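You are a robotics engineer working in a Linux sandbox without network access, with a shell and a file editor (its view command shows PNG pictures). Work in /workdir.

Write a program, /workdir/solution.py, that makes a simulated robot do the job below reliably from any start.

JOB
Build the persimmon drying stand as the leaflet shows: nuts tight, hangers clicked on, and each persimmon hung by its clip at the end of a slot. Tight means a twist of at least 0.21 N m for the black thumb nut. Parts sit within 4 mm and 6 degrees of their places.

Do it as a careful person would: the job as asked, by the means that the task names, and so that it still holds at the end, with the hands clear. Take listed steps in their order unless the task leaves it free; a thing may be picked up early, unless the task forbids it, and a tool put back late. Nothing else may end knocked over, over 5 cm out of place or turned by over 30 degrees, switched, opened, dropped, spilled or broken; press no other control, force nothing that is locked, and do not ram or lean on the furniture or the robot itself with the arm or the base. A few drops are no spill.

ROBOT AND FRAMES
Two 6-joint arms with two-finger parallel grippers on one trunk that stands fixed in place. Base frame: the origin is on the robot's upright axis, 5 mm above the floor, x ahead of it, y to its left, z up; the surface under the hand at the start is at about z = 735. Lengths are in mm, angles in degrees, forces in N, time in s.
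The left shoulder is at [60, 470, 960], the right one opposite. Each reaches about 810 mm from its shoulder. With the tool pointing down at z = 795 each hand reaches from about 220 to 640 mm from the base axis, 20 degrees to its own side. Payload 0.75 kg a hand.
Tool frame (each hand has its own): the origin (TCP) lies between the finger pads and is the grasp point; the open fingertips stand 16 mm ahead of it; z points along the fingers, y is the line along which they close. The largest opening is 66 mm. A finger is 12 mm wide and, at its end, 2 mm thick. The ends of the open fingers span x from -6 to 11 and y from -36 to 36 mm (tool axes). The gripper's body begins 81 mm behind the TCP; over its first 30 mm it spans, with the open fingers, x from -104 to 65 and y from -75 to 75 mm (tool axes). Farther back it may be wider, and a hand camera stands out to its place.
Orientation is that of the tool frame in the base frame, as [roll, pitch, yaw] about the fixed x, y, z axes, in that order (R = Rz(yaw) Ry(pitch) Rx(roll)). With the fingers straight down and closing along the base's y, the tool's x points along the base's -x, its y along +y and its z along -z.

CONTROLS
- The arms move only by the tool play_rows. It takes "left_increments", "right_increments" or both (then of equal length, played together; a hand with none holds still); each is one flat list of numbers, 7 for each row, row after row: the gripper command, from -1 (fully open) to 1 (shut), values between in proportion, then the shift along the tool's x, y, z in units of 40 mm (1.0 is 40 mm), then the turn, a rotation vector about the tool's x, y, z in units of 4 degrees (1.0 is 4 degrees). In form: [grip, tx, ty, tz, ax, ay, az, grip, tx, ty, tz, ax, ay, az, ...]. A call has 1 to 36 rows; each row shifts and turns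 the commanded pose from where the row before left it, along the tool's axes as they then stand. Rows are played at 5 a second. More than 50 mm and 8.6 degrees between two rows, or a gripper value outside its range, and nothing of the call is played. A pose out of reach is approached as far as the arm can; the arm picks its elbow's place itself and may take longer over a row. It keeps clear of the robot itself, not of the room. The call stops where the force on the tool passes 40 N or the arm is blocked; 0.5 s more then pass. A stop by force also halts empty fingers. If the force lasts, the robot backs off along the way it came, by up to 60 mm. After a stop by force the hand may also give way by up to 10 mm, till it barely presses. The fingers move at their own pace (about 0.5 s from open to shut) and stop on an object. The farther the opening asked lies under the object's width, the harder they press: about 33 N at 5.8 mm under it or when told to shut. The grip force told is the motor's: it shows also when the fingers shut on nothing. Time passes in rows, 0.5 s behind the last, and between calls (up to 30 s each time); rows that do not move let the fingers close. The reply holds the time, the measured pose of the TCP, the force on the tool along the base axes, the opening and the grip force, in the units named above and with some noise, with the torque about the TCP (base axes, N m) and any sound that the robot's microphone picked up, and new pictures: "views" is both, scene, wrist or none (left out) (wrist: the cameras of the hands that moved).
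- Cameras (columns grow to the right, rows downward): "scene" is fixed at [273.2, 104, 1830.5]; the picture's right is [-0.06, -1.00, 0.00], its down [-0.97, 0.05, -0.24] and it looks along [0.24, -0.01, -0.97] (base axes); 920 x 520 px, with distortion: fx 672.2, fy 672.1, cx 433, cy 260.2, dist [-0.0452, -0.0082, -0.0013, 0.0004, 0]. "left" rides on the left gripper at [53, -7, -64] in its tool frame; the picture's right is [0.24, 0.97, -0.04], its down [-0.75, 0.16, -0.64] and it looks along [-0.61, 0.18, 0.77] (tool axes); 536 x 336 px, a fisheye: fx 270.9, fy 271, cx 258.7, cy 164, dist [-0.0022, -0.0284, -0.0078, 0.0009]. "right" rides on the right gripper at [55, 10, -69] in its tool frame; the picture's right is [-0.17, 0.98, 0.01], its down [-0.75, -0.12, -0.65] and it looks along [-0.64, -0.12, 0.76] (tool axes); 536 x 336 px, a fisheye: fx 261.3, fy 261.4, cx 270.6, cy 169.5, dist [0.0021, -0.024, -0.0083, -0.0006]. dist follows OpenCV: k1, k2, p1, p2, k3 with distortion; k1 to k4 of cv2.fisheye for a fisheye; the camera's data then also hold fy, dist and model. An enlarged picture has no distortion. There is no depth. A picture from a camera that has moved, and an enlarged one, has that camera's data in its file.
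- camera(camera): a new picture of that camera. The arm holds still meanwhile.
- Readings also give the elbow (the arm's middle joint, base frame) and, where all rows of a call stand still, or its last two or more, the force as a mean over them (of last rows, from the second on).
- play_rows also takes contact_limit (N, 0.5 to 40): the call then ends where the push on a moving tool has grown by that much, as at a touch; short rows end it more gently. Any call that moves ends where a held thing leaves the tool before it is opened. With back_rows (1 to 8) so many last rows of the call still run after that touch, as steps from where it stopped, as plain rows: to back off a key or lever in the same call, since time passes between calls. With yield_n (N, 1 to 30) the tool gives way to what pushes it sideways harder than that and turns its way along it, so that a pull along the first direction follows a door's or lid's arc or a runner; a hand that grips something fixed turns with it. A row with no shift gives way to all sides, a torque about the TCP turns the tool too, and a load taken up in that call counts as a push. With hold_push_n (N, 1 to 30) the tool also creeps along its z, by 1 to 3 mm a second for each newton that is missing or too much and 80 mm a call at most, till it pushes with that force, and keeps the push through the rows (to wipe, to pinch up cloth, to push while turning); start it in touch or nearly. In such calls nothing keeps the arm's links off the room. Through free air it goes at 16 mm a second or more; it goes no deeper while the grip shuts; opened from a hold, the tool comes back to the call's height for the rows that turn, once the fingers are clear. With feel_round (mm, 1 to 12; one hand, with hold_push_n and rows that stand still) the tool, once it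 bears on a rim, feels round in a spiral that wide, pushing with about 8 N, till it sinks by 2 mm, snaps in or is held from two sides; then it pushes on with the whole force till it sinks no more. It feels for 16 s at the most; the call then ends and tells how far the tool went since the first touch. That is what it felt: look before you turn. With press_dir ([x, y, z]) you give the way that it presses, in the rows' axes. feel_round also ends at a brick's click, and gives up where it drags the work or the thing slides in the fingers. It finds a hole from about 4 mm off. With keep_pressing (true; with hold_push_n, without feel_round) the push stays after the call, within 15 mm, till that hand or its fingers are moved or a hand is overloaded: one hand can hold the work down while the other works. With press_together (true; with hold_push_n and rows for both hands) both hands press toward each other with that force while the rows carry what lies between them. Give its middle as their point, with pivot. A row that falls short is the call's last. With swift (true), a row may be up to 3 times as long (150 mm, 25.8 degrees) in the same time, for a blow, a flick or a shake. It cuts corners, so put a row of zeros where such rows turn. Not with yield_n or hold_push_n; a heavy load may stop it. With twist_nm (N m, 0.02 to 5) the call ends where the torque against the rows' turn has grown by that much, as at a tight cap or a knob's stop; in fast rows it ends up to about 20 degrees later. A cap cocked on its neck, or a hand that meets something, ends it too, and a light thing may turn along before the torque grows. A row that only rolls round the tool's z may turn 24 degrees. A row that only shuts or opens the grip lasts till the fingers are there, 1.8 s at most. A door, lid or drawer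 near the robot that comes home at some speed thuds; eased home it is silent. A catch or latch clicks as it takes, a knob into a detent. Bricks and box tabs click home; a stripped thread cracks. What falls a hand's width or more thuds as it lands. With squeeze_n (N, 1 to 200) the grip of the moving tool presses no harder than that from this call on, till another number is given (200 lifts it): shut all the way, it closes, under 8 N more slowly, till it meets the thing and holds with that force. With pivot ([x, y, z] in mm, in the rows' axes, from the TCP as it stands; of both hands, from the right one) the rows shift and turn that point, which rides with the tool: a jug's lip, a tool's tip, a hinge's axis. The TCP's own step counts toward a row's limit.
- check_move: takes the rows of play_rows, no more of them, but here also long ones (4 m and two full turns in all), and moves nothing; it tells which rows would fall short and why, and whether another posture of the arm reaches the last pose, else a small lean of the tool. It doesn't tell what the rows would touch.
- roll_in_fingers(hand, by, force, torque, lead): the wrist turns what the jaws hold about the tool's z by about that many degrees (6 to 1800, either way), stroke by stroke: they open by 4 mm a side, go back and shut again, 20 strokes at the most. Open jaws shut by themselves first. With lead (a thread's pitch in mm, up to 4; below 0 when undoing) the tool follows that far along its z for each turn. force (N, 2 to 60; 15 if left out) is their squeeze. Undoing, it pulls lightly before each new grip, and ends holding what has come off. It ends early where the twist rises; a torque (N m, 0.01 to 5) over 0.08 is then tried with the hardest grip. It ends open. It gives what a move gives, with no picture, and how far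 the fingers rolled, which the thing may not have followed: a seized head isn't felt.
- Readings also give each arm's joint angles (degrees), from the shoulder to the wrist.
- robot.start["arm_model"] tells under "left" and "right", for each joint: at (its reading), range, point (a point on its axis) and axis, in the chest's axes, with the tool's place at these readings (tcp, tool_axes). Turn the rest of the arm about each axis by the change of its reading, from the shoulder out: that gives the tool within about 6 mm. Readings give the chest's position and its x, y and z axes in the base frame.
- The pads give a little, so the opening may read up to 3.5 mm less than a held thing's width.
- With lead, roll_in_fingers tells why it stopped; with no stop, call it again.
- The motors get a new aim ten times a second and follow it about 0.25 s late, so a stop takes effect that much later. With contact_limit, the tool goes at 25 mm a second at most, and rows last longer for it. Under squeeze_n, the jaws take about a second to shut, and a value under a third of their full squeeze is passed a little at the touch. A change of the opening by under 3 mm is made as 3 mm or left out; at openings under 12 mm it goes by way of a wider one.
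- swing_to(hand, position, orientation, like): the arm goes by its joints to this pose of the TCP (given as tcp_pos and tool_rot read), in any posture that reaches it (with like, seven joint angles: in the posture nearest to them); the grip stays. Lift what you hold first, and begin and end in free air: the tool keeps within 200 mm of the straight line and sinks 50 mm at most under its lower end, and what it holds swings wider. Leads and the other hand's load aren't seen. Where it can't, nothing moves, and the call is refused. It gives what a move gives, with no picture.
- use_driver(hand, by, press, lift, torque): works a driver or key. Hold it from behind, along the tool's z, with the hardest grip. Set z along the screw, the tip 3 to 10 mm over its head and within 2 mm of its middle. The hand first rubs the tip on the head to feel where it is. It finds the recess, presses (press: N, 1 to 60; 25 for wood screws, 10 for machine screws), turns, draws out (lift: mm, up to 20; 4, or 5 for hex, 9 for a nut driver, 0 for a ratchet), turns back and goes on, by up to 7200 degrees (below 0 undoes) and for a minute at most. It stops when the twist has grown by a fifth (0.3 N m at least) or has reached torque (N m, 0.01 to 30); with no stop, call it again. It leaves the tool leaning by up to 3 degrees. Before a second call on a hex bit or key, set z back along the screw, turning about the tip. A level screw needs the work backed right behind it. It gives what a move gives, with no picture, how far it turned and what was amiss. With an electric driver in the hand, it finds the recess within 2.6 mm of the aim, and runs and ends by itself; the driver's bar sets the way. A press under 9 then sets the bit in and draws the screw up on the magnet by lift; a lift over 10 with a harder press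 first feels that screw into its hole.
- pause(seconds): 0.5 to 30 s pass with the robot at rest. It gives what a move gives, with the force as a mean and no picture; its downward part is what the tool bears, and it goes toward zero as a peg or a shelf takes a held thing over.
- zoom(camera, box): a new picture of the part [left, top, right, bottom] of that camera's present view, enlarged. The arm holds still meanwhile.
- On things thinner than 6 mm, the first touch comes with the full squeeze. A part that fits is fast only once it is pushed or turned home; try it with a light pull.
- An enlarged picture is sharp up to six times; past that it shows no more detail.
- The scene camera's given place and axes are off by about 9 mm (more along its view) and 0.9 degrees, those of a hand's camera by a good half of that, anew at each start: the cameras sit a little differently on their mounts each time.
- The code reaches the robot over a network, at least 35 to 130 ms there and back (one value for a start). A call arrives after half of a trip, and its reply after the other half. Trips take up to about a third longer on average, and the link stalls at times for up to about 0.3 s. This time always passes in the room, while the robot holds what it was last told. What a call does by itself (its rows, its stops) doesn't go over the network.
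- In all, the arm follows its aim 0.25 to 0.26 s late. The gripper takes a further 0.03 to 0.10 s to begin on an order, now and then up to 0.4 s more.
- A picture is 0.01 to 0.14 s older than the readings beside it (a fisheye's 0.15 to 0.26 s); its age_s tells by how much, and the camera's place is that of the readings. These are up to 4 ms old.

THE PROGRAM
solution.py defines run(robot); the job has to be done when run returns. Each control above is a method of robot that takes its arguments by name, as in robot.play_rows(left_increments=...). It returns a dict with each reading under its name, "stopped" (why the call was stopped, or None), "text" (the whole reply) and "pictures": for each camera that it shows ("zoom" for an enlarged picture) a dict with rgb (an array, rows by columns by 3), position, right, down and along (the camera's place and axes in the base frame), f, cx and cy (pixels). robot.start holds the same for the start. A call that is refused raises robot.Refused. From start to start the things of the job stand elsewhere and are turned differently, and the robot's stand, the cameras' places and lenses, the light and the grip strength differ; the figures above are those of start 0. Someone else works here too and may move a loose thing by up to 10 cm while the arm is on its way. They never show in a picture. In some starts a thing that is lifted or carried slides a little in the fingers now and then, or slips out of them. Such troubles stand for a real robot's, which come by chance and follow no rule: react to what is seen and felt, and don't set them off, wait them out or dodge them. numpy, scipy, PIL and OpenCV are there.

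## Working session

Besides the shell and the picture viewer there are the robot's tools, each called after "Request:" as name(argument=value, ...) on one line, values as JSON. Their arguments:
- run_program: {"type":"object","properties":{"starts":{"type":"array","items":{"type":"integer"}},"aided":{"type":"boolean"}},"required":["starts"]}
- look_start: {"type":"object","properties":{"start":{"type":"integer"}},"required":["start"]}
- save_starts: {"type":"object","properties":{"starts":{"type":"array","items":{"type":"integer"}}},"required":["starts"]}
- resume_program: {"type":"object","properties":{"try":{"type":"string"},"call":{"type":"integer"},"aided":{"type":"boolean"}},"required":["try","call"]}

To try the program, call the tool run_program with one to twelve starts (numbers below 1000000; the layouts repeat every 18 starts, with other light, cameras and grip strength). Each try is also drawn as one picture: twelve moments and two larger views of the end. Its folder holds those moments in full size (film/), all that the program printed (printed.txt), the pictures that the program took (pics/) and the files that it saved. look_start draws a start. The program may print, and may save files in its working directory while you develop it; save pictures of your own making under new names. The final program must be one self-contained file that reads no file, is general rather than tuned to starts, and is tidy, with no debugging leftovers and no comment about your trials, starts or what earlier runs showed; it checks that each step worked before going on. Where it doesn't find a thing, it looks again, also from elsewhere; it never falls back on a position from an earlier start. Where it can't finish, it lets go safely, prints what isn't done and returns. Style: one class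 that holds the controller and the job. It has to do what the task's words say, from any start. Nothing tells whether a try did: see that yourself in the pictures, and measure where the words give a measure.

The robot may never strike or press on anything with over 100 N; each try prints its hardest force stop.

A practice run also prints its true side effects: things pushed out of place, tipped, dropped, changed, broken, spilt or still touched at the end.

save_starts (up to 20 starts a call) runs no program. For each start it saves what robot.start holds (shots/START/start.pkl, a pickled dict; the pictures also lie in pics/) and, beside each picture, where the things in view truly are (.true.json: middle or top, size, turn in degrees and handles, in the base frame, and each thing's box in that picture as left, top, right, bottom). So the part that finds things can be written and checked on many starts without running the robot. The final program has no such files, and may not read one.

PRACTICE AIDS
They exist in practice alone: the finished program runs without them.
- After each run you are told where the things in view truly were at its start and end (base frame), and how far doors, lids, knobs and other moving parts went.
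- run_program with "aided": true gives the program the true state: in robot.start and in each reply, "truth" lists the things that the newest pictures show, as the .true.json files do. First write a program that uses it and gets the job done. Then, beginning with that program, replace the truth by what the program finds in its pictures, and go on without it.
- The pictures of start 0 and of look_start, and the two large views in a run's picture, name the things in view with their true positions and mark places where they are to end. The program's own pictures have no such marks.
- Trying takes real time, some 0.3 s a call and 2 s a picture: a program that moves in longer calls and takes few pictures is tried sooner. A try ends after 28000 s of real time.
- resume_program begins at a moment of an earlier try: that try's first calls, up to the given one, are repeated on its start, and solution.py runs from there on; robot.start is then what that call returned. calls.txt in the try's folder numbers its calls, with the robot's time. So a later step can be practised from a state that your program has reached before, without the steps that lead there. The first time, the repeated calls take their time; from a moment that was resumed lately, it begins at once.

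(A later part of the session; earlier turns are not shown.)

Request:
run_program(starts=[1008,1009,1010,1011,1012,1013,1014,1015])

```text
start 1008: the program ran to its end; ended at 3923 s after 1762 calls; force stops 0; side effects: none; picture: runs/065_start1008/film.png
truly, at the start (base frame, mm): drying stand sole middle [538.0, 56.0, 749.0], turned -84.0 degrees; notched beam middle [398.0, 50.0, 747.0], turned -79.0 degrees; stand post middle [573.0, -191.0, 823.0], turned 97.0 degrees; stand post middle [639.0, -182.0, 823.0], turned -85.0 degrees; peeled persimmon middle [310.0, 170.0, 775.0], turned -62.0 degrees; peeled persimmon middle [465.0, 280.0, 775.0], turned -94.0 degrees; peeled persimmon middle [555.0, 303.0, 775.0], turned -99.0 degrees; peeled persimmon middle [331.0, 339.0, 775.0], turned -117.0 degrees; peeled persimmon middle [441.0, 408.0, 775.0], turned -70.0 degrees; peeled persimmon middle [609.0, 424.0, 775.0], turned -100.0 degrees; black thumb nut middle [454.0, -174.0, 744.0], turned -118.0 degrees; black thumb nut middle [499.0, -218.0, 744.0], turned -41.0 degrees; green fruit hanger middle [366.0, -255.0, 753.0], turned 0.0 degrees; green fruit hanger middle [557.0, -324.0, 753.0], turned 21.0 degrees; green fruit hanger middle [666.0, -331.0, 753.0], turned -20.0 degrees
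truly, at the end (base frame, mm): drying stand sole middle [344.0, 3.0, 749.0], turned -91.0 degrees; notched beam middle [345.0, 3.0, 885.0], turned -91.0 degrees; stand post middle [343.0, -139.0, 823.0], turned -92.0 degrees; stand post middle [346.0, 145.0, 823.0], turned -1.0 degrees; peeled persimmon middle [325.0, 484.0, 775.0], turned -76.0 degrees; peeled persimmon middle [395.0, -74.0, 868.0], turned 160.0 degrees; peeled persimmon middle [396.0, 2.0, 868.0], turned -173.0 degrees; peeled persimmon middle [397.0, 79.0, 868.0], turned -73.0 degrees; peeled persimmon middle [292.0, -72.0, 869.0], turned -69.0 degrees; peeled persimmon middle [293.0, 4.0, 869.0], turned -146.0 degrees; black thumb nut middle [347.0, 145.0, 905.0], turned 179.0 degrees; black thumb nut middle [343.0, -139.0, 905.0], turned 159.0 degrees; green fruit hanger middle [344.0, -73.0, 893.0], turned -91.0 degrees; green fruit hanger middle [345.0, 3.0, 893.0], turned 89.0 degrees; green fruit hanger middle [346.0, 79.0, 893.0], turned 89.0 degrees
start_nut: the nut 2 is askew in the fingers
hang_persimmon: no persimmon is to be seen
hang_persimmon: no persimmon is to be seen
hang_persimmon: no persimmon is to be seen
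hang_persimmon: no persimmon is to be seen
hang_persimmon: no persimmon is to be seen
hang_persimmon: no persimmon is to be seen
hang_persimmon: no persimmon is to be seen
hang_persimmon: the fingers did not close on the persimmon 6
hang_persimmon: the fingers did not close on the persimmon 6
hang_persimmon: no persimmon is to be seen
Not done: persimmon 1 -1
Not done: inspection

start 1009: the program ran to its end; ended at 1738 s after 1183 calls; force stops 0; side effects: none; picture: runs/065_start1009/film.png
truly, at the start (base frame, mm): drying stand sole middle [597.0, 47.0, 752.0], turned -93.0 degrees; notched beam middle [392.0, 54.0, 750.0], turned -84.0 degrees; stand post middle [560.0, -195.0, 825.0], turned 85.0 degrees; stand post middle [626.0, -200.0, 825.0], turned 171.0 degrees; peeled persimmon middle [371.0, 282.0, 778.0], turned -107.0 degrees; peeled persimmon middle [532.0, 279.0, 778.0], turned -73.0 degrees; peeled persimmon middle [606.0, 302.0, 778.0], turned -103.0 degrees; peeled persimmon middle [408.0, 408.0, 778.0], turned -122.0 degrees; peeled persimmon middle [495.0, 400.0, 778.0], turned -104.0 degrees; peeled persimmon middle [659.0, 390.0, 778.0], turned -113.0 degrees; black thumb nut middle [343.0, -75.0, 747.0], turned -73.0 degrees; black thumb nut middle [326.0, -169.0, 747.0], turned -64.0 degrees; green fruit hanger middle [378.0, -294.0, 756.0], turned 5.0 degrees; green fruit hanger middle [493.0, -296.0, 756.0], turned 6.0 degrees; green fruit hanger middle [698.0, -363.0, 756.0], turned 16.0 degrees; post block middle [593.0, -197.0, 752.0], turned -95.0 degrees
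truly, at the end (base frame, mm): drying stand sole middle [358.0, 1.0, 752.0], turned -90.0 degrees; notched beam middle [358.0, 1.0, 885.0], turned -90.0 degrees; stand post middle [358.0, -139.0, 825.0], turned 89.0 degrees; stand post middle [359.0, 140.0, 825.0], turned 179.0 degrees; peeled persimmon middle [409.0, -74.0, 869.0], turned -63.0 degrees; peeled persimmon middle [409.0, 1.0, 869.0], turned -137.0 degrees; peeled persimmon middle [409.0, 75.0, 869.0], turned -128.0 degrees; peeled persimmon middle [307.0, -74.0, 869.0], turned -123.0 degrees; peeled persimmon middle [307.0, 0.0, 869.0], turned -106.0 degrees; peeled persimmon middle [308.0, 76.0, 869.0], turned -127.0 degrees; black thumb nut middle [359.0, 140.0, 905.0], turned -134.0 degrees; black thumb nut middle [358.0, -139.0, 905.0], turned -170.0 degrees; green fruit hanger middle [358.0, -74.0, 893.0], turned -90.0 degrees; green fruit hanger middle [358.0, 1.0, 893.0], turned -90.0 degrees; green fruit hanger middle [358.0, 75.0, 893.0], turned 90.0 degrees
lay_out: the nut 2 is not where it was

start 1010: the program ran to its end; ended at 1602 s after 1109 calls; force stops 0; side effects: none; picture: runs/065_start1010/film.png
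truly, at the start (base frame, mm): drying stand sole middle [594.0, 92.0, 746.0], turned -101.0 degrees; notched beam middle [395.0, 34.0, 744.0], turned -84.0 degrees; stand post middle [625.0, -180.0, 815.0], turned 98.0 degrees; stand post middle [687.0, -170.0, 815.0], turned 98.0 degrees; peeled persimmon middle [412.0, 307.0, 770.0], turned -105.0 degrees; peeled persimmon middle [486.0, 338.0, 770.0], turned -83.0 degrees; peeled persimmon middle [636.0, 320.0, 770.0], turned -98.0 degrees; peeled persimmon middle [274.0, 381.0, 770.0], turned -64.0 degrees; peeled persimmon middle [433.0, 407.0, 770.0], turned -104.0 degrees; peeled persimmon middle [492.0, 446.0, 770.0], turned -89.0 degrees; black thumb nut middle [524.0, -205.0, 741.0], turned -96.0 degrees; black thumb nut middle [543.0, -132.0, 741.0], turned -92.0 degrees; green fruit hanger middle [480.0, -374.0, 749.0], turned 9.0 degrees; green fruit hanger middle [572.0, -333.0, 749.0], turned 11.0 degrees; green fruit hanger middle [678.0, -328.0, 749.0], turned -23.0 degrees; post block middle [656.0, -175.0, 746.0], turned -82.0 degrees
truly, at the end (base frame, mm): drying stand sole middle [348.0, -3.0, 746.0], turned -91.0 degrees; notched beam middle [348.0, -3.0, 872.0], turned -90.0 degrees; stand post middle [347.0, -135.0, 815.0], turned 89.0 degrees; stand post middle [349.0, 129.0, 815.0], turned 179.0 degrees; peeled persimmon middle [396.0, -73.0, 857.0], turned 133.0 degrees; peeled persimmon middle [396.0, -3.0, 857.0], turned -172.0 degrees; peeled persimmon middle [300.0, -3.0, 857.0], turned -133.0 degrees; peeled persimmon middle [397.0, 67.0, 857.0], turned 174.0 degrees; peeled persimmon middle [300.0, -72.0, 857.0], turned 140.0 degrees; peeled persimmon middle [301.0, 68.0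, 857.0], turned -106.0 degrees; black thumb nut middle [349.0, 129.0, 891.0], turned -50.0 degrees; black thumb nut middle [347.0, -135.0, 891.0], turned -52.0 degrees; green fruit hanger middle [348.0, -74.0, 880.0], turned -91.0 degrees; green fruit hanger middle [348.0, -3.0, 880.0], turned 89.0 degrees; green fruit hanger middle [349.0, 67.0, 880.0], turned 89.0 degrees

start 1011: the program ran to its end; ended at 1682 s after 1077 calls; force stops 0; side effects: none; picture: runs/065_start1011/film.png
truly, at the start (base frame, mm): drying stand sole middle [596.0, -65.0, 754.0], turned -108.0 degrees; notched beam middle [375.0, -30.0, 752.0], turned -121.0 degrees; stand post middle [494.0, -320.0, 822.0], turned 75.0 degrees; stand post middle [553.0, -336.0, 822.0], turned 161.0 degrees; peeled persimmon middle [373.0, 181.0, 778.0], turned -103.0 degrees; peeled persimmon middle [482.0, 175.0, 778.0], turned -71.0 degrees; peeled persimmon middle [671.0, 149.0, 778.0], turned -94.0 degrees; peeled persimmon middle [496.0, 302.0, 778.0], turned -142.0 degrees; peeled persimmon middle [576.0, 272.0, 778.0], turned -69.0 degrees; peeled persimmon middle [702.0, 250.0, 778.0], turned -95.0 degrees; black thumb nut middle [426.0, -266.0, 749.0], turned -99.0 degrees; black thumb nut middle [299.0, -298.0, 749.0], turned -129.0 degrees; green fruit hanger middle [370.0, -451.0, 757.0], turned 24.0 degrees; green fruit hanger middle [455.0, -444.0, 757.0], turned 6.0 degrees; green fruit hanger middle [572.0, -494.0, 757.0], turned 37.0 degrees; post block middle [524.0, -328.0, 754.0], turned -105.0 degrees
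truly, at the end (base frame, mm): drying stand sole middle [342.0, 9.0, 754.0], turned -89.0 degrees; notched beam middle [342.0, 9.0, 878.0], turned -89.0 degrees; stand post middle [345.0, -120.0, 822.0], turned 90.0 degrees; stand post middle [340.0, 139.0, 822.0], turned -180.0 degrees; peeled persimmon middle [391.0, -59.0, 863.0], turned -18.0 degrees; peeled persimmon middle [294.0, 78.0, 863.0], turned -150.0 degrees; peeled persimmon middle [296.0, -61.0, 863.0], turned -113.0 degrees; peeled persimmon middle [389.0, 10.0, 863.0], turned 135.0 degrees; peeled persimmon middle [388.0, 79.0, 863.0], turned -111.0 degrees; peeled persimmon middle [295.0, 8.0, 863.0], turned -111.0 degrees; black thumb nut middle [345.0, -120.0, 896.0], turned -12.0 degrees; black thumb nut middle [340.0, 139.0, 896.0], turned -164.0 degrees; green fruit hanger middle [344.0, -60.0, 885.0], turned -89.0 degrees; green fruit hanger middle [342.0, 9.0, 885.0], turned -89.0 degrees; green fruit hanger middle [341.0, 79.0, 885.0], turned 91.0 degrees

start 1012: the program ran to its end; ended at 2173 s after 1421 calls; force stops 1, the hardest at 40 N; side effects: none; picture: runs/065_start1012/film.png
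truly, at the start (base frame, mm): drying stand sole middle [576.0, -50.0, 753.0], turned -81.0 degrees; notched beam middle [427.0, -115.0, 751.0], turned -70.0 degrees; stand post middle [673.0, -271.0, 820.0], turned 100.0 degrees; stand post middle [733.0, -262.0, 820.0], turned 98.0 degrees; peeled persimmon middle [369.0, 188.0, 776.0], turned -97.0 degrees; peeled persimmon middle [463.0, 172.0, 776.0], turned -81.0 degrees; peeled persimmon middle [552.0, 176.0, 776.0], turned -72.0 degrees; peeled persimmon middle [309.0, 257.0, 776.0], turned -53.0 degrees; peeled persimmon middle [385.0, 267.0, 776.0], turned -84.0 degrees; peeled persimmon middle [575.0, 326.0, 776.0], turned -68.0 degrees; black thumb nut middle [535.0, -265.0, 748.0], turned -57.0 degrees; black thumb nut middle [434.0, -338.0, 748.0], turned -51.0 degrees; green fruit hanger middle [571.0, -445.0, 756.0], turned 21.0 degrees; green fruit hanger middle [649.0, -402.0, 756.0], turned 11.0 degrees; green fruit hanger middle [759.0, -414.0, 756.0], turned 53.0 degrees
truly, at the end (base frame, mm): drying stand sole middle [385.0, -23.0, 753.0], turned -102.0 degrees; notched beam middle [385.0, -23.0, 875.0], turned -102.0 degrees; stand post middle [359.0, -149.0, 820.0], turned -102.0 degrees; stand post middle [411.0, 102.0, 820.0], turned 168.0 degrees; peeled persimmon middle [339.0, -14.0, 860.0], turned -81.0 degrees; peeled persimmon middle [353.0, 53.0, 860.0], turned 87.0 degrees; peeled persimmon middle [417.0, -99.0, 860.0], turned -145.0 degrees; peeled persimmon middle [445.0, 34.0, 860.0], turned -137.0 degrees; peeled persimmon middle [431.0, -33.0, 860.0], turned -63.0 degrees; peeled persimmon middle [326.0, -80.0, 860.0], turned -92.0 degrees; black thumb nut middle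 [411.0, 102.0, 894.0], turned -67.0 degrees; black thumb nut middle [359.0, -149.0, 894.0], turned 91.0 degrees; green fruit hanger middle [371.0, -90.0, 883.0], turned 78.0 degrees; green fruit hanger middle [385.0, -23.0, 883.0], turned 78.0 degrees; green fruit hanger middle [399.0, 44.0, 883.0], turned 78.0 degrees
lay_out: the arm was stopped: stopped in row 9 (right hand): the held thing left the tool; the commanded pose is now the measured one
mount_beam: the arm was stopped: stopped in row 8 (left hand): the held thing left the tool; the commanded pose is now the measured one
hang_persimmon: the arm was stopped: stopped in row 13 (left hand): the held thing left the tool; the commanded pose is now the measured one
hang_persimmon: the persimmon 4 has slipped
hang_persimmon: the arm was stopped: stopped in row 1 (left hand): the force on the tool passed its limit at 40 N (the readings are from after the stop); the commanded pose is now the measured one
inspect: the persimmon 4 is 3.3 mm and 6 degrees off its place

start 1013: the program ran to its end; ended at 1651 s after 1069 calls; force stops 0; side effects: none; picture: runs/065_start1013/film.png
truly, at the start (base frame, mm): drying stand sole middle [568.0, -9.0, 758.0], turned -100.0 degrees; notched beam middle [430.0, -6.0, 756.0], turned -96.0 degrees; stand post middle [516.0, -259.0, 834.0], turned 86.0 degrees; stand post middle [584.0, -264.0, 834.0], turned 86.0 degrees; peeled persimmon middle [355.0, 150.0, 785.0], turned -108.0 degrees; peeled persimmon middle [529.0, 245.0, 785.0], turned -104.0 degrees; peeled persimmon middle [630.0, 206.0, 785.0], turned -82.0 degrees; peeled persimmon middle [324.0, 256.0, 785.0], turned -136.0 degrees; peeled persimmon middle [523.0, 356.0, 785.0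], turned -99.0 degrees; peeled persimmon middle [640.0, 324.0, 785.0], turned -73.0 degrees; black thumb nut middle [312.0, -91.0, 753.0], turned -79.0 degrees; black thumb nut middle [320.0, -193.0, 753.0], turned -90.0 degrees; green fruit hanger middle [419.0, -421.0, 762.0], turned 21.0 degrees; green fruit hanger middle [521.0, -403.0, 762.0], turned -2.0 degrees; green fruit hanger middle [655.0, -344.0, 762.0], turned 0.0 degrees; post block middle [550.0, -262.0, 758.0], turned -94.0 degrees
truly, at the end (base frame, mm): drying stand sole middle [354.0, -3.0, 758.0], turned -90.0 degrees; notched beam middle [354.0, -3.0, 896.0], turned -90.0 degrees; stand post middle [353.0, -147.0, 834.0], turned 89.0 degrees; stand post middle [355.0, 141.0, 834.0], turned 89.0 degrees; peeled persimmon middle [301.0, -80.0, 879.0], turned -139.0 degrees; peeled persimmon middle [406.0, -4.0, 879.0], turned -167.0 degrees; peeled persimmon middle [407.0, 73.0, 879.0], turned -99.0 degrees; peeled persimmon middle [406.0, -81.0, 879.0], turned -81.0 degrees; peeled persimmon middle [302.0, -3.0, 879.0], turned 173.0 degrees; peeled persimmon middle [302.0, 74.0, 879.0], turned -86.0 degrees; black thumb nut middle [355.0, 141.0, 916.0], turned 175.0 degrees; black thumb nut middle [353.0, -147.0, 916.0], turned -151.0 degrees; green fruit hanger middle [354.0, -80.0, 904.0], turned -90.0 degrees; green fruit hanger middle [354.0, -3.0, 904.0], turned 89.0 degrees; green fruit hanger middle [354.0, 74.0, 904.0], turned 90.0 degrees

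start 1014: the program ran to its end; ended at 1890 s after 1238 calls; force stops 0; side effects: none; picture: runs/065_start1014/film.png
truly, at the start (base frame, mm): drying stand sole middle [543.0, 73.0, 752.0], turned -88.0 degrees; notched beam middle [385.0, -13.0, 750.0], turned -105.0 degrees; stand post middle [501.0, -206.0, 819.0], turned 103.0 degrees; stand post middle [560.0, -193.0, 819.0], turned 103.0 degrees; peeled persimmon middle [430.0, 286.0, 776.0], turned -71.0 degrees; peeled persimmon middle [533.0, 310.0, 776.0], turned -71.0 degrees; peeled persimmon middle [669.0, 319.0, 776.0], turned -104.0 degrees; peeled persimmon middle [417.0, 407.0, 776.0], turned -87.0 degrees; peeled persimmon middle [516.0, 402.0, 776.0], turned -109.0 degrees; peeled persimmon middle [692.0, 405.0, 776.0], turned -102.0 degrees; black thumb nut middle [323.0, -54.0, 748.0], turned -76.0 degrees; black thumb nut middle [468.0, -298.0, 748.0], turned -76.0 degrees; green fruit hanger middle [381.0, -237.0, 756.0], turned -21.0 degrees; green fruit hanger middle [677.0, -331.0, 756.0], turned 2.0 degrees; green fruit hanger middle [535.0, -328.0, 756.0], turned 4.0 degrees; post block middle [530.0, -200.0, 752.0], turned -77.0 degrees
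truly, at the end (base frame, mm): drying stand sole middle [343.0, 0.0, 752.0], turned -91.0 degrees; notched beam middle [343.0, 0.0, 874.0], turned -90.0 degrees; stand post middle [342.0, -127.0, 819.0], turned -91.0 degrees; stand post middle [344.0, 126.0, 819.0], turned 88.0 degrees; peeled persimmon middle [389.0, -67.0, 859.0], turned -164.0 degrees; peeled persimmon middle [389.0, -1.0, 859.0], turned -146.0 degrees; peeled persimmon middle [297.0, 0.0, 859.0], turned -134.0 degrees; peeled persimmon middle [390.0, 66.0, 859.0], turned -175.0 degrees; peeled persimmon middle [297.0, -68.0, 859.0], turned -119.0 degrees; peeled persimmon middle [298.0, 68.0, 859.0], turned -174.0 degrees; black thumb nut middle [344.0, 126.0, 891.0], turned -82.0 degrees; black thumb nut middle [342.0, -127.0, 891.0], turned -116.0 degrees; green fruit hanger middle [343.0, -68.0, 881.0], turned -90.0 degrees; green fruit hanger middle [344.0, 68.0, 881.0], turned 89.0 degrees; green fruit hanger middle [343.0, 0.0, 881.0], turned 90.0 degrees
start_nut: the nut 2 was not seen to catch the thread, and has been turned back
hang_persimmon: the arm was stopped: stopped in row 9 (left hand): the held thing left the tool; the commanded pose is now the measured one
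hang_persimmon: the arm was stopped: stopped in row 9 (left hand): the held thing left the tool; the commanded pose is now the measured one
hang_persimmon: the persimmon 3 cannot be moved
hang_persimmon: the persimmon 3 has slipped

start 1015: the program ran to its end; ended at 2041 s after 1290 calls; force stops 0; side effects: none; picture: runs/065_start1015/film.png
truly, at the start (base frame, mm): drying stand sole middle [573.0, -14.0, 747.0], turned -95.0 degrees; notched beam middle [425.0, 7.0, 745.0], turned -99.0 degrees; stand post middle [509.0, -242.0, 820.0], turned 77.0 degrees; stand post middle [575.0, -256.0, 820.0], turned -99.0 degrees; peeled persimmon middle [345.0, 175.0, 773.0], turned -118.0 degrees; peeled persimmon middle [504.0, 230.0, 773.0], turned -112.0 degrees; peeled persimmon middle [639.0, 201.0, 773.0], turned -126.0 degrees; peeled persimmon middle [379.0, 349.0, 773.0], turned -55.0 degrees; peeled persimmon middle [509.0, 326.0, 773.0], turned -79.0 degrees; peeled persimmon middle [602.0, 345.0, 773.0], turned -108.0 degrees; black thumb nut middle [370.0, -193.0, 741.0], turned -60.0 degrees; black thumb nut middle [377.0, -296.0, 741.0], turned -118.0 degrees; green fruit hanger middle [452.0, -395.0, 750.0], turned -20.0 degrees; green fruit hanger middle [544.0, -384.0, 750.0], turned 6.0 degrees; green fruit hanger middle [685.0, -411.0, 750.0], turned 11.0 degrees; post block middle [542.0, -249.0, 747.0], turned -103.0 degrees
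truly, at the end (base frame, mm): drying stand sole middle [360.0, 32.0, 747.0], turned -89.0 degrees; notched beam middle [360.0, 32.0, 882.0], turned -89.0 degrees; stand post middle [363.0, -109.0, 820.0], turned 90.0 degrees; stand post middle [357.0, 173.0, 820.0], turned -90.0 degrees; peeled persimmon middle [413.0, -41.0, 865.0], turned -61.0 degrees; peeled persimmon middle [308.0, 32.0, 865.0], turned -112.0 degrees; peeled persimmon middle [307.0, 106.0, 865.0], turned 140.0 degrees; peeled persimmon middle [409.0, 108.0, 865.0], turned -145.0 degrees; peeled persimmon middle [411.0, 34.0, 865.0], turned -162.0 degrees; peeled persimmon middle [310.0, -45.0, 865.0], turned -94.0 degrees; black thumb nut middle [363.0, -109.0, 902.0], turned -161.0 degrees; black thumb nut middle [357.0, 173.0, 902.0], turned -108.0 degrees; green fruit hanger middle [362.0, -43.0, 890.0], turned -89.0 degrees; green fruit hanger middle [360.0, 32.0, 890.0], turned 91.0 degrees; green fruit hanger middle [358.0, 107.0, 890.0], turned 91.0 degrees
lay_out: the arm was stopped: stopped in row 8 (left hand): the held thing left the tool; the commanded pose is now the measured one
hang_persimmon: the arm was stopped: stopped in row 21 (left hand): the held thing left the tool; the commanded pose is now the measured one
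hang_persimmon: the fingers did not close on the persimmon 6
```

View /workdir/runs/065_start1008/film.png

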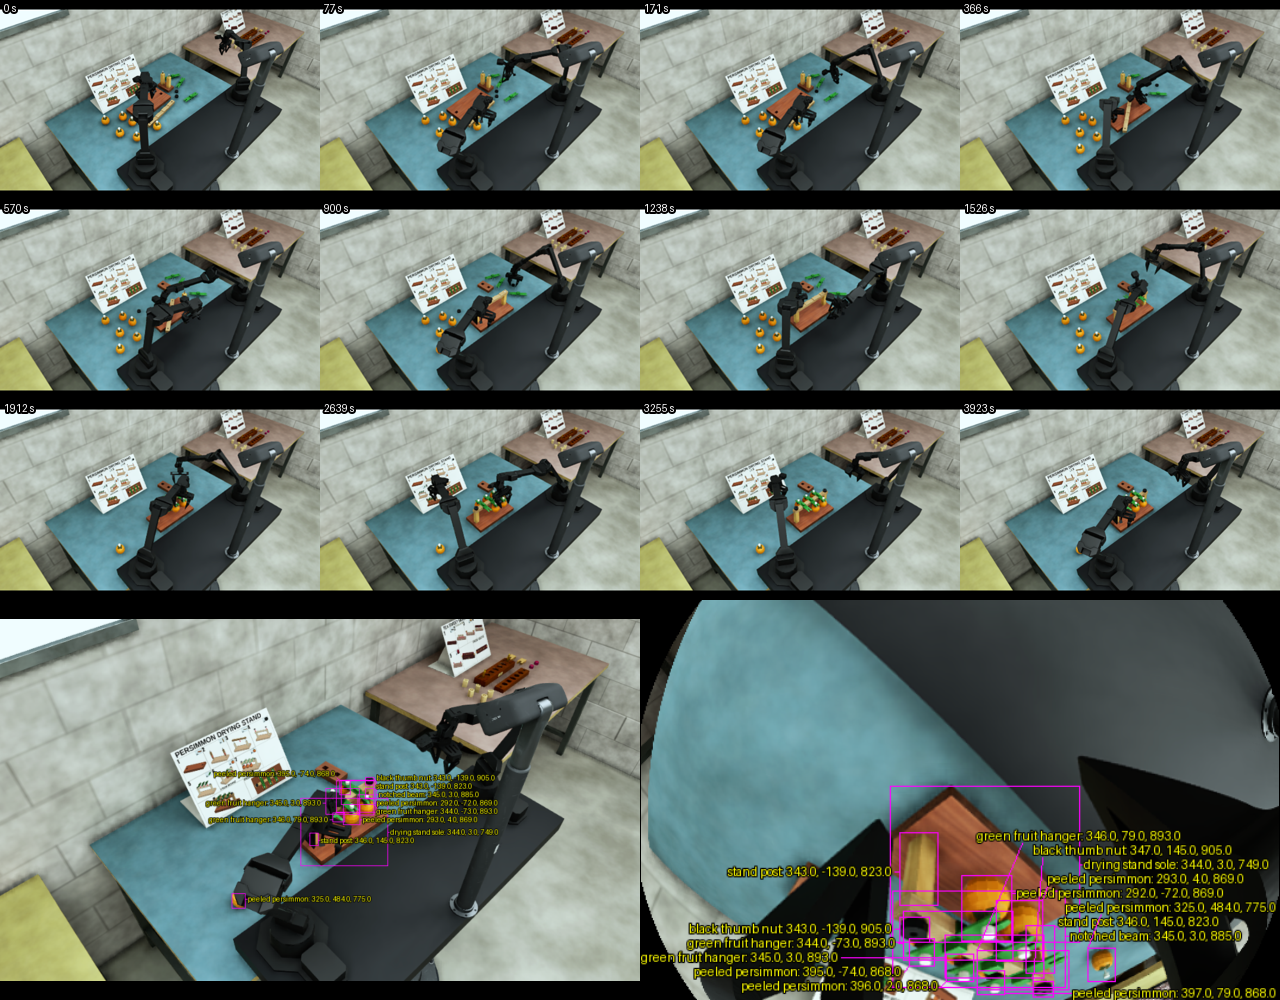

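```bash
cd /workdir; cat tools/cl; cat tools/ps; ls runs/065_start1008; ls runs/065_start1008/pics | wc -l; ls runs/065_start1008/film; head -5 runs/065_start1008/calls.txt | cut -c1-200
```

```text
#!/usr/bin/env python3
"""cl RUN a b : calls with durations and picture numbers"""
import sys,glob,re
d='/workdir/runs/'+sys.argv[1]; P=sorted(int(re.search(r'(\d+)_zoom',f).group(1)) for f in glob.glob(d+'/pics/*_zoom.png')); k=0; t0=0; out=[]
for l in open(d+'/calls.txt'):
    n,t,_,c=l.split()[:4]; n=int(n); t=float(t)
    s=f'z{P[k]}' if c=='zoom' else (f'S{n}' if c=='swing_to' else f'{t-t0:.1f}'); k+=c=='zoom'; t0=t
    if int(sys.argv[2])<=n<=int(sys.argv[3]): out.append(s)
print(*out)
#!/usr/bin/env python3
"""ps RUN ids... : sheet of a run's zoom pictures"""
import sys,cv2,numpy as np
ims=[]
for i in sys.argv[2:]:
    im=cv2.imread(f'/workdir/runs/{sys.argv[1]}/pics/{int(i):03d}_zoom.png'); k=300/max(im.shape[:2]); im=cv2.resize(im,None,fx=k,fy=k,interpolation=cv2.INTER_AREA)
    o=np.zeros((302,302,3),np.uint8); o[:im.shape[0],:im.shape[1]]=im; cv2.putText(o,i,(3,16),0,.55,(0,255,255),2); ims.append(o)
while len(ims)%4: ims.append(0*ims[0])
cv2.imwrite('/workdir/tmp/a.jpg',np.vstack([np.hstack(ims[i:i+4]) for i in range(0,len(ims),4)]))
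calls.txt
film
film.png
pics
printed.txt
solution.py
1058
00_0s.png
01_77s.png
02_171s.png
03_366s.png
04_570s.png
05_900s.png
06_1238s.png
07_1526s.png
08_1912s.png
09_2639s.png
10_3255s.png
11_3923s.png
1 0.8 s swing_to
2 4.8 s play_rows
3 5.6 s swing_to
4 11.3 s play_rows
5 11.4 s zoom
```

```bash
cd /workdir && grep -n swing_to runs/065_start1008/calls.txt | tr '\n' ' '; echo; tools/cl 065_start1008 60 150; cat src/10_geo.py | sed -n 1,177p
```

```text
1:1 0.8 s swing_to 3:3 5.6 s swing_to 376:376 679.0 s swing_to 377:377 679.7 s swing_to 1107:1107 1799.5 s swing_to 1108:1108 1800.3 s swing_to 1178:1178 2035.3 s swing_to 1179:1179 2036.1 s swing_to 1253:1253 2286.1 s swing_to 1255:1255 2290.4 s swing_to 1331:1331 2549.8 s swing_to 1332:1332 2550.6 s swing_to 1407:1407 2812.1 s swing_to 1409:1409 2816.3 s swing_to 1483:1483 3067.4 s swing_to 1485:1485 3071.6 s swing_to 1559:1559 3321.6 s swing_to 1560:1560 3322.4 s swing_to 1582:1582 3370.9 s swing_to 1584:1584 3375.0 s swing_to 1607:1607 3422.8 s swing_to 1609:1609 3426.9 s swing_to 1689:1689 3676.3 s swing_to 1691:1691 3680.7 s swing_to 
2.7 0.8 0.8 1.6 2.8 z80 8.0 0.8 z84 2.6 0.7 0.8 1.4 2.6 z90 z92 z93 4.0 4.3 z96 3.2 0.8 0.8 1.3 2.8 z103 5.2 z106 2.7 0.8 0.8 1.4 2.6 z112 z113 z114 10.5 1.4 5.1 z119 2.6 1.0 2.3 2.8 z125 6.2 z127 2.5 0.8 0.7 0.8 1.8 2.6 z135 z136 z137 2.5 5.5 z141 z142 2.7 0.8 0.7 0.8 0.8 0.8 0.8 0.8 0.7 1.4 2.9 z154 4.9 z157 2.5 0.8 2.0 2.6 z162 z163 z164 1.6 9.6 1.4 11.0 z170 z171 z172 17.5 0.8 0.7
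"""Builds the persimmon drying stand: posts, beam, thumb nuts, hangers and persimmons.

One Kalman filter holds the places of all parts and cameras and the errors of the joint readings. It is fed by
fitting the parts' edges to the pictures. Lengths are in mm, angles in degrees, forces in N.
"""
from contextlib import suppress
from functools import lru_cache
from itertools import permutations, product

import cv2
import numpy as np
from scipy.spatial import ConvexHull, KDTree
from scipy.spatial.transform import Rotation

RAD = np.pi / 180
X, Y, UP = np.eye(3)


# ---------------------------------------------------------------------------------------------------- poses

def unit(v):
    v = np.asarray(v, float)
    return v / np.maximum(np.linalg.norm(v, axis=-1, keepdims=True), 1e-12)


def turn(vector):
    """Rotation matrix of a rotation vector."""
    return cv2.Rodrigues(RAD * np.asarray(vector, float))[0]


def turn_of(matrix):
    """Rotation vector of a rotation or a pose."""
    return Rotation.from_matrix(matrix[:3, :3]).as_rotvec(degrees=True)


def pose(position=(0, 0, 0), rotation=None):
    out = np.eye(4)
    out[:3, 3] = position
    if rotation is not None:
        out[:3, :3] = rotation
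    return out


def flat_pose(x, y, z, yaw=0.0):
    return pose((x, y, z), turn(yaw * UP))


def inverse(T):
    return pose(-T[:3, :3].T @ T[:3, 3], T[:3, :3].T)


def carry(T, points):
    return np.asarray(points, float) @ T[:3, :3].T + T[:3, 3]


def shifted(T, shift):
    return pose(shift) @ T


def heading_of(v):
    return np.degrees(np.arctan2(v[1], v[0]))


def yaw_of(T):
    return heading_of(T[:, 0])


def tilt_of(T):
    return np.degrees(np.arccos(np.clip(T[2, 2], -1, 1)))


def wrap(angle, period=360.0):
    return (angle + period / 2) % period - period / 2


def gap(A, B):
    """Distance and angle between two poses."""
    cosine = ((A[:3, :3] * B[:3, :3]).sum() - 1) / 2
    return np.linalg.norm(A[:3, 3] - B[:3, 3]), np.degrees(np.arccos(np.clip(cosine, -1, 1)))


def blend(A, B, t):
    return pose(A[:3, 3] + t * (B[:3, 3] - A[:3, 3]), A[:3, :3] @ turn(t * turn_of(A[:3, :3].T @ B[:3, :3])))


def tool_axes(heading, lean=0.0, bank=0.0):
    """Fingers down and closing across the heading, their tips leaning out along it and banked to its left."""
    return turn(heading * UP) @ turn(bank * X) @ turn((180 - lean) * Y)


def ramp(value, low, high):
    return np.minimum(np.maximum((value - low) / (high - low), 0), 1)


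# ----------------------------------------------------------------------------------------------------- arms

SIDE = {'left': 1, 'right': -1}
OTHER = {'left': 'right', 'right': 'left'}
SHOULDER = {hand: np.array([60.0, 470.0 * side, 960.0]) for hand, side in SIDE.items()}
LINKS = np.array([[0, 0, 0], [59.7, 0, 300], [300, 0, 0], [0, 0, 0], [199.8, 0, 0], [0, 0, 0]])
AXES = np.array([UP, Y, Y, X, Y, X])
ZERO = np.array([0, 0, 90.0, 0, 0, 0])
FLANGE = turn(90 * Y)
LIMITS = np.array([[-150, -60, 24, -95, 7, -168], [150, 68.7, 150, 95, 120, 168]])
STOPS = np.array([[-170, -100, 8, -170, 5, -174], [170, 69.4, 170, 170, 125, 174]])
# How far the command runs ahead of a joint that turns backward or forward against its friction.
SLACK = np.array([[-0.12, -2.7, -0.7, -0.1, -0.2, -0.1], [0.12, -0.25, -0.1, 0.1, 0.2, 0.1]])
STIR = np.array([0.03, 0.15, 0.08, 0.1, 0.1, 0.15])  # the least turn that is worth asking of each joint
REVERSAL = np.array([0.8, 0.9, 0.7, 0.8, 0.8, 0.8])  # the share of the slack that a small step back takes up
STIFFNESS = np.array([2.9, 4.6, 4.0, 1.5, 2.0, 0.5])  # N m per degree


def chain(hand, q):
    """Tool pose, and each joint's point and axis, at these joint angles."""
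    R, p, points, axes = np.eye(3), SHOULDER[hand], [], []
    for angle, axis, link in zip(q - ZERO, AXES, LINKS):
        points.append(p)
        axes.append(R @ axis)
        R = R @ turn(axis * angle)
        p = p + R @ link
    return pose(p, R @ FLANGE), np.array(points), np.array(axes)


def forward(hand, q):
    return chain(hand, q)[0]


def backward(hand, T):
    """Joint angles for tool poses, elbow up and wrist bent down; the arm is stretched toward a pose out of reach."""
    w = T[..., :3, 3] - LINKS[4, 0] * T[..., :3, 2] - SHOULDER[hand]
    upper, fore, d = np.linalg.norm(LINKS[1]), LINKS[2, 0], np.linalg.norm(w, axis=-1)
    crook = np.arctan2(LINKS[1, 0], LINKS[1, 2])
    q1 = np.arctan2(w[..., 1], w[..., 0])
    q2 = np.arccos(w[..., 2] / d) - np.arccos(np.minimum((upper**2 + d * d - fore**2) / (2 * upper * d), 1)) - crook
    q3 = np.arccos(np.clip((d * d - upper**2 - fore**2) / (2 * upper * fore), -1, 1)) + crook
    along = np.stack([np.cos(q1) * np.sin(q2 + q3), np.sin(q1) * np.sin(q2 + q3), np.cos(q2 + q3)], -1)
    across = np.stack([-np.sin(q1), np.cos(q1), 0 * q1], -1)
    W = np.stack([along, across, np.cross(along, across)], -2) @ T[..., :3, :3] @ FLANGE.T
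    return np.degrees(np.stack([q1, q2, q3, np.arctan2(W[..., 1, 0], -W[..., 2, 0]),
                                np.arccos(np.clip(W[..., 0, 0], -1, 1)), np.arctan2(W[..., 0, 1], W[..., 0, 2])], -1))


def levelled(hand, q, up):
    """A posture near by, with the wrist in the same place, in which this direction of the tool points up."""
    T = forward(hand, q)
    axis = np.cross(up, T[2, :3])
    R = turn(np.degrees(np.arctan2(np.linalg.norm(axis), up @ T[2, :3])) * unit(axis))
    return np.clip(backward(hand, T @ pose(LINKS[4, 0] * (R[:, 2] - UP), R)), *STOPS)


def strain(q):
    """How awkward postures are; endless beyond the joints' limits."""
    room = np.minimum(q - LIMITS[0], LIMITS[1] - q)
    return np.where(room > 0, np.exp(-np.abs(room) / [10, 6, 18, 15, 17, 8]), np.inf).sum(-1)


def jacobian(hand, q, point):
    """Shift of a point that rides with the tool, and the tool's turn, for a degree of each joint."""
    _, points, axes = chain(hand, q)
    return np.vstack([RAD * np.cross(axes, point - points).T, axes.T])


def burden(hand, q):
    """The shoulder's sag and friction grow with the arm's reach."""
    return np.array([1, np.linalg.norm((carry(forward(hand, q), -100 * UP) - SHOULDER[hand])[:2]) / 500, 1, 1, 1, 1])


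def give(hand, q, force):
    """How far the command has to lie beyond the joints for the tool to press with a force."""
    return jacobian(hand, q, forward(hand, q)[:3, 3])[:3].T @ force / (1000 * RAD * STIFFNESS)


def read_pose(reply, hand):
    rotation = Rotation.from_euler('xyz', reply[hand + '_tool_rot'], degrees=True)
    return pose(reply[hand + '_tcp_pos'], rotation.as_matrix())
```

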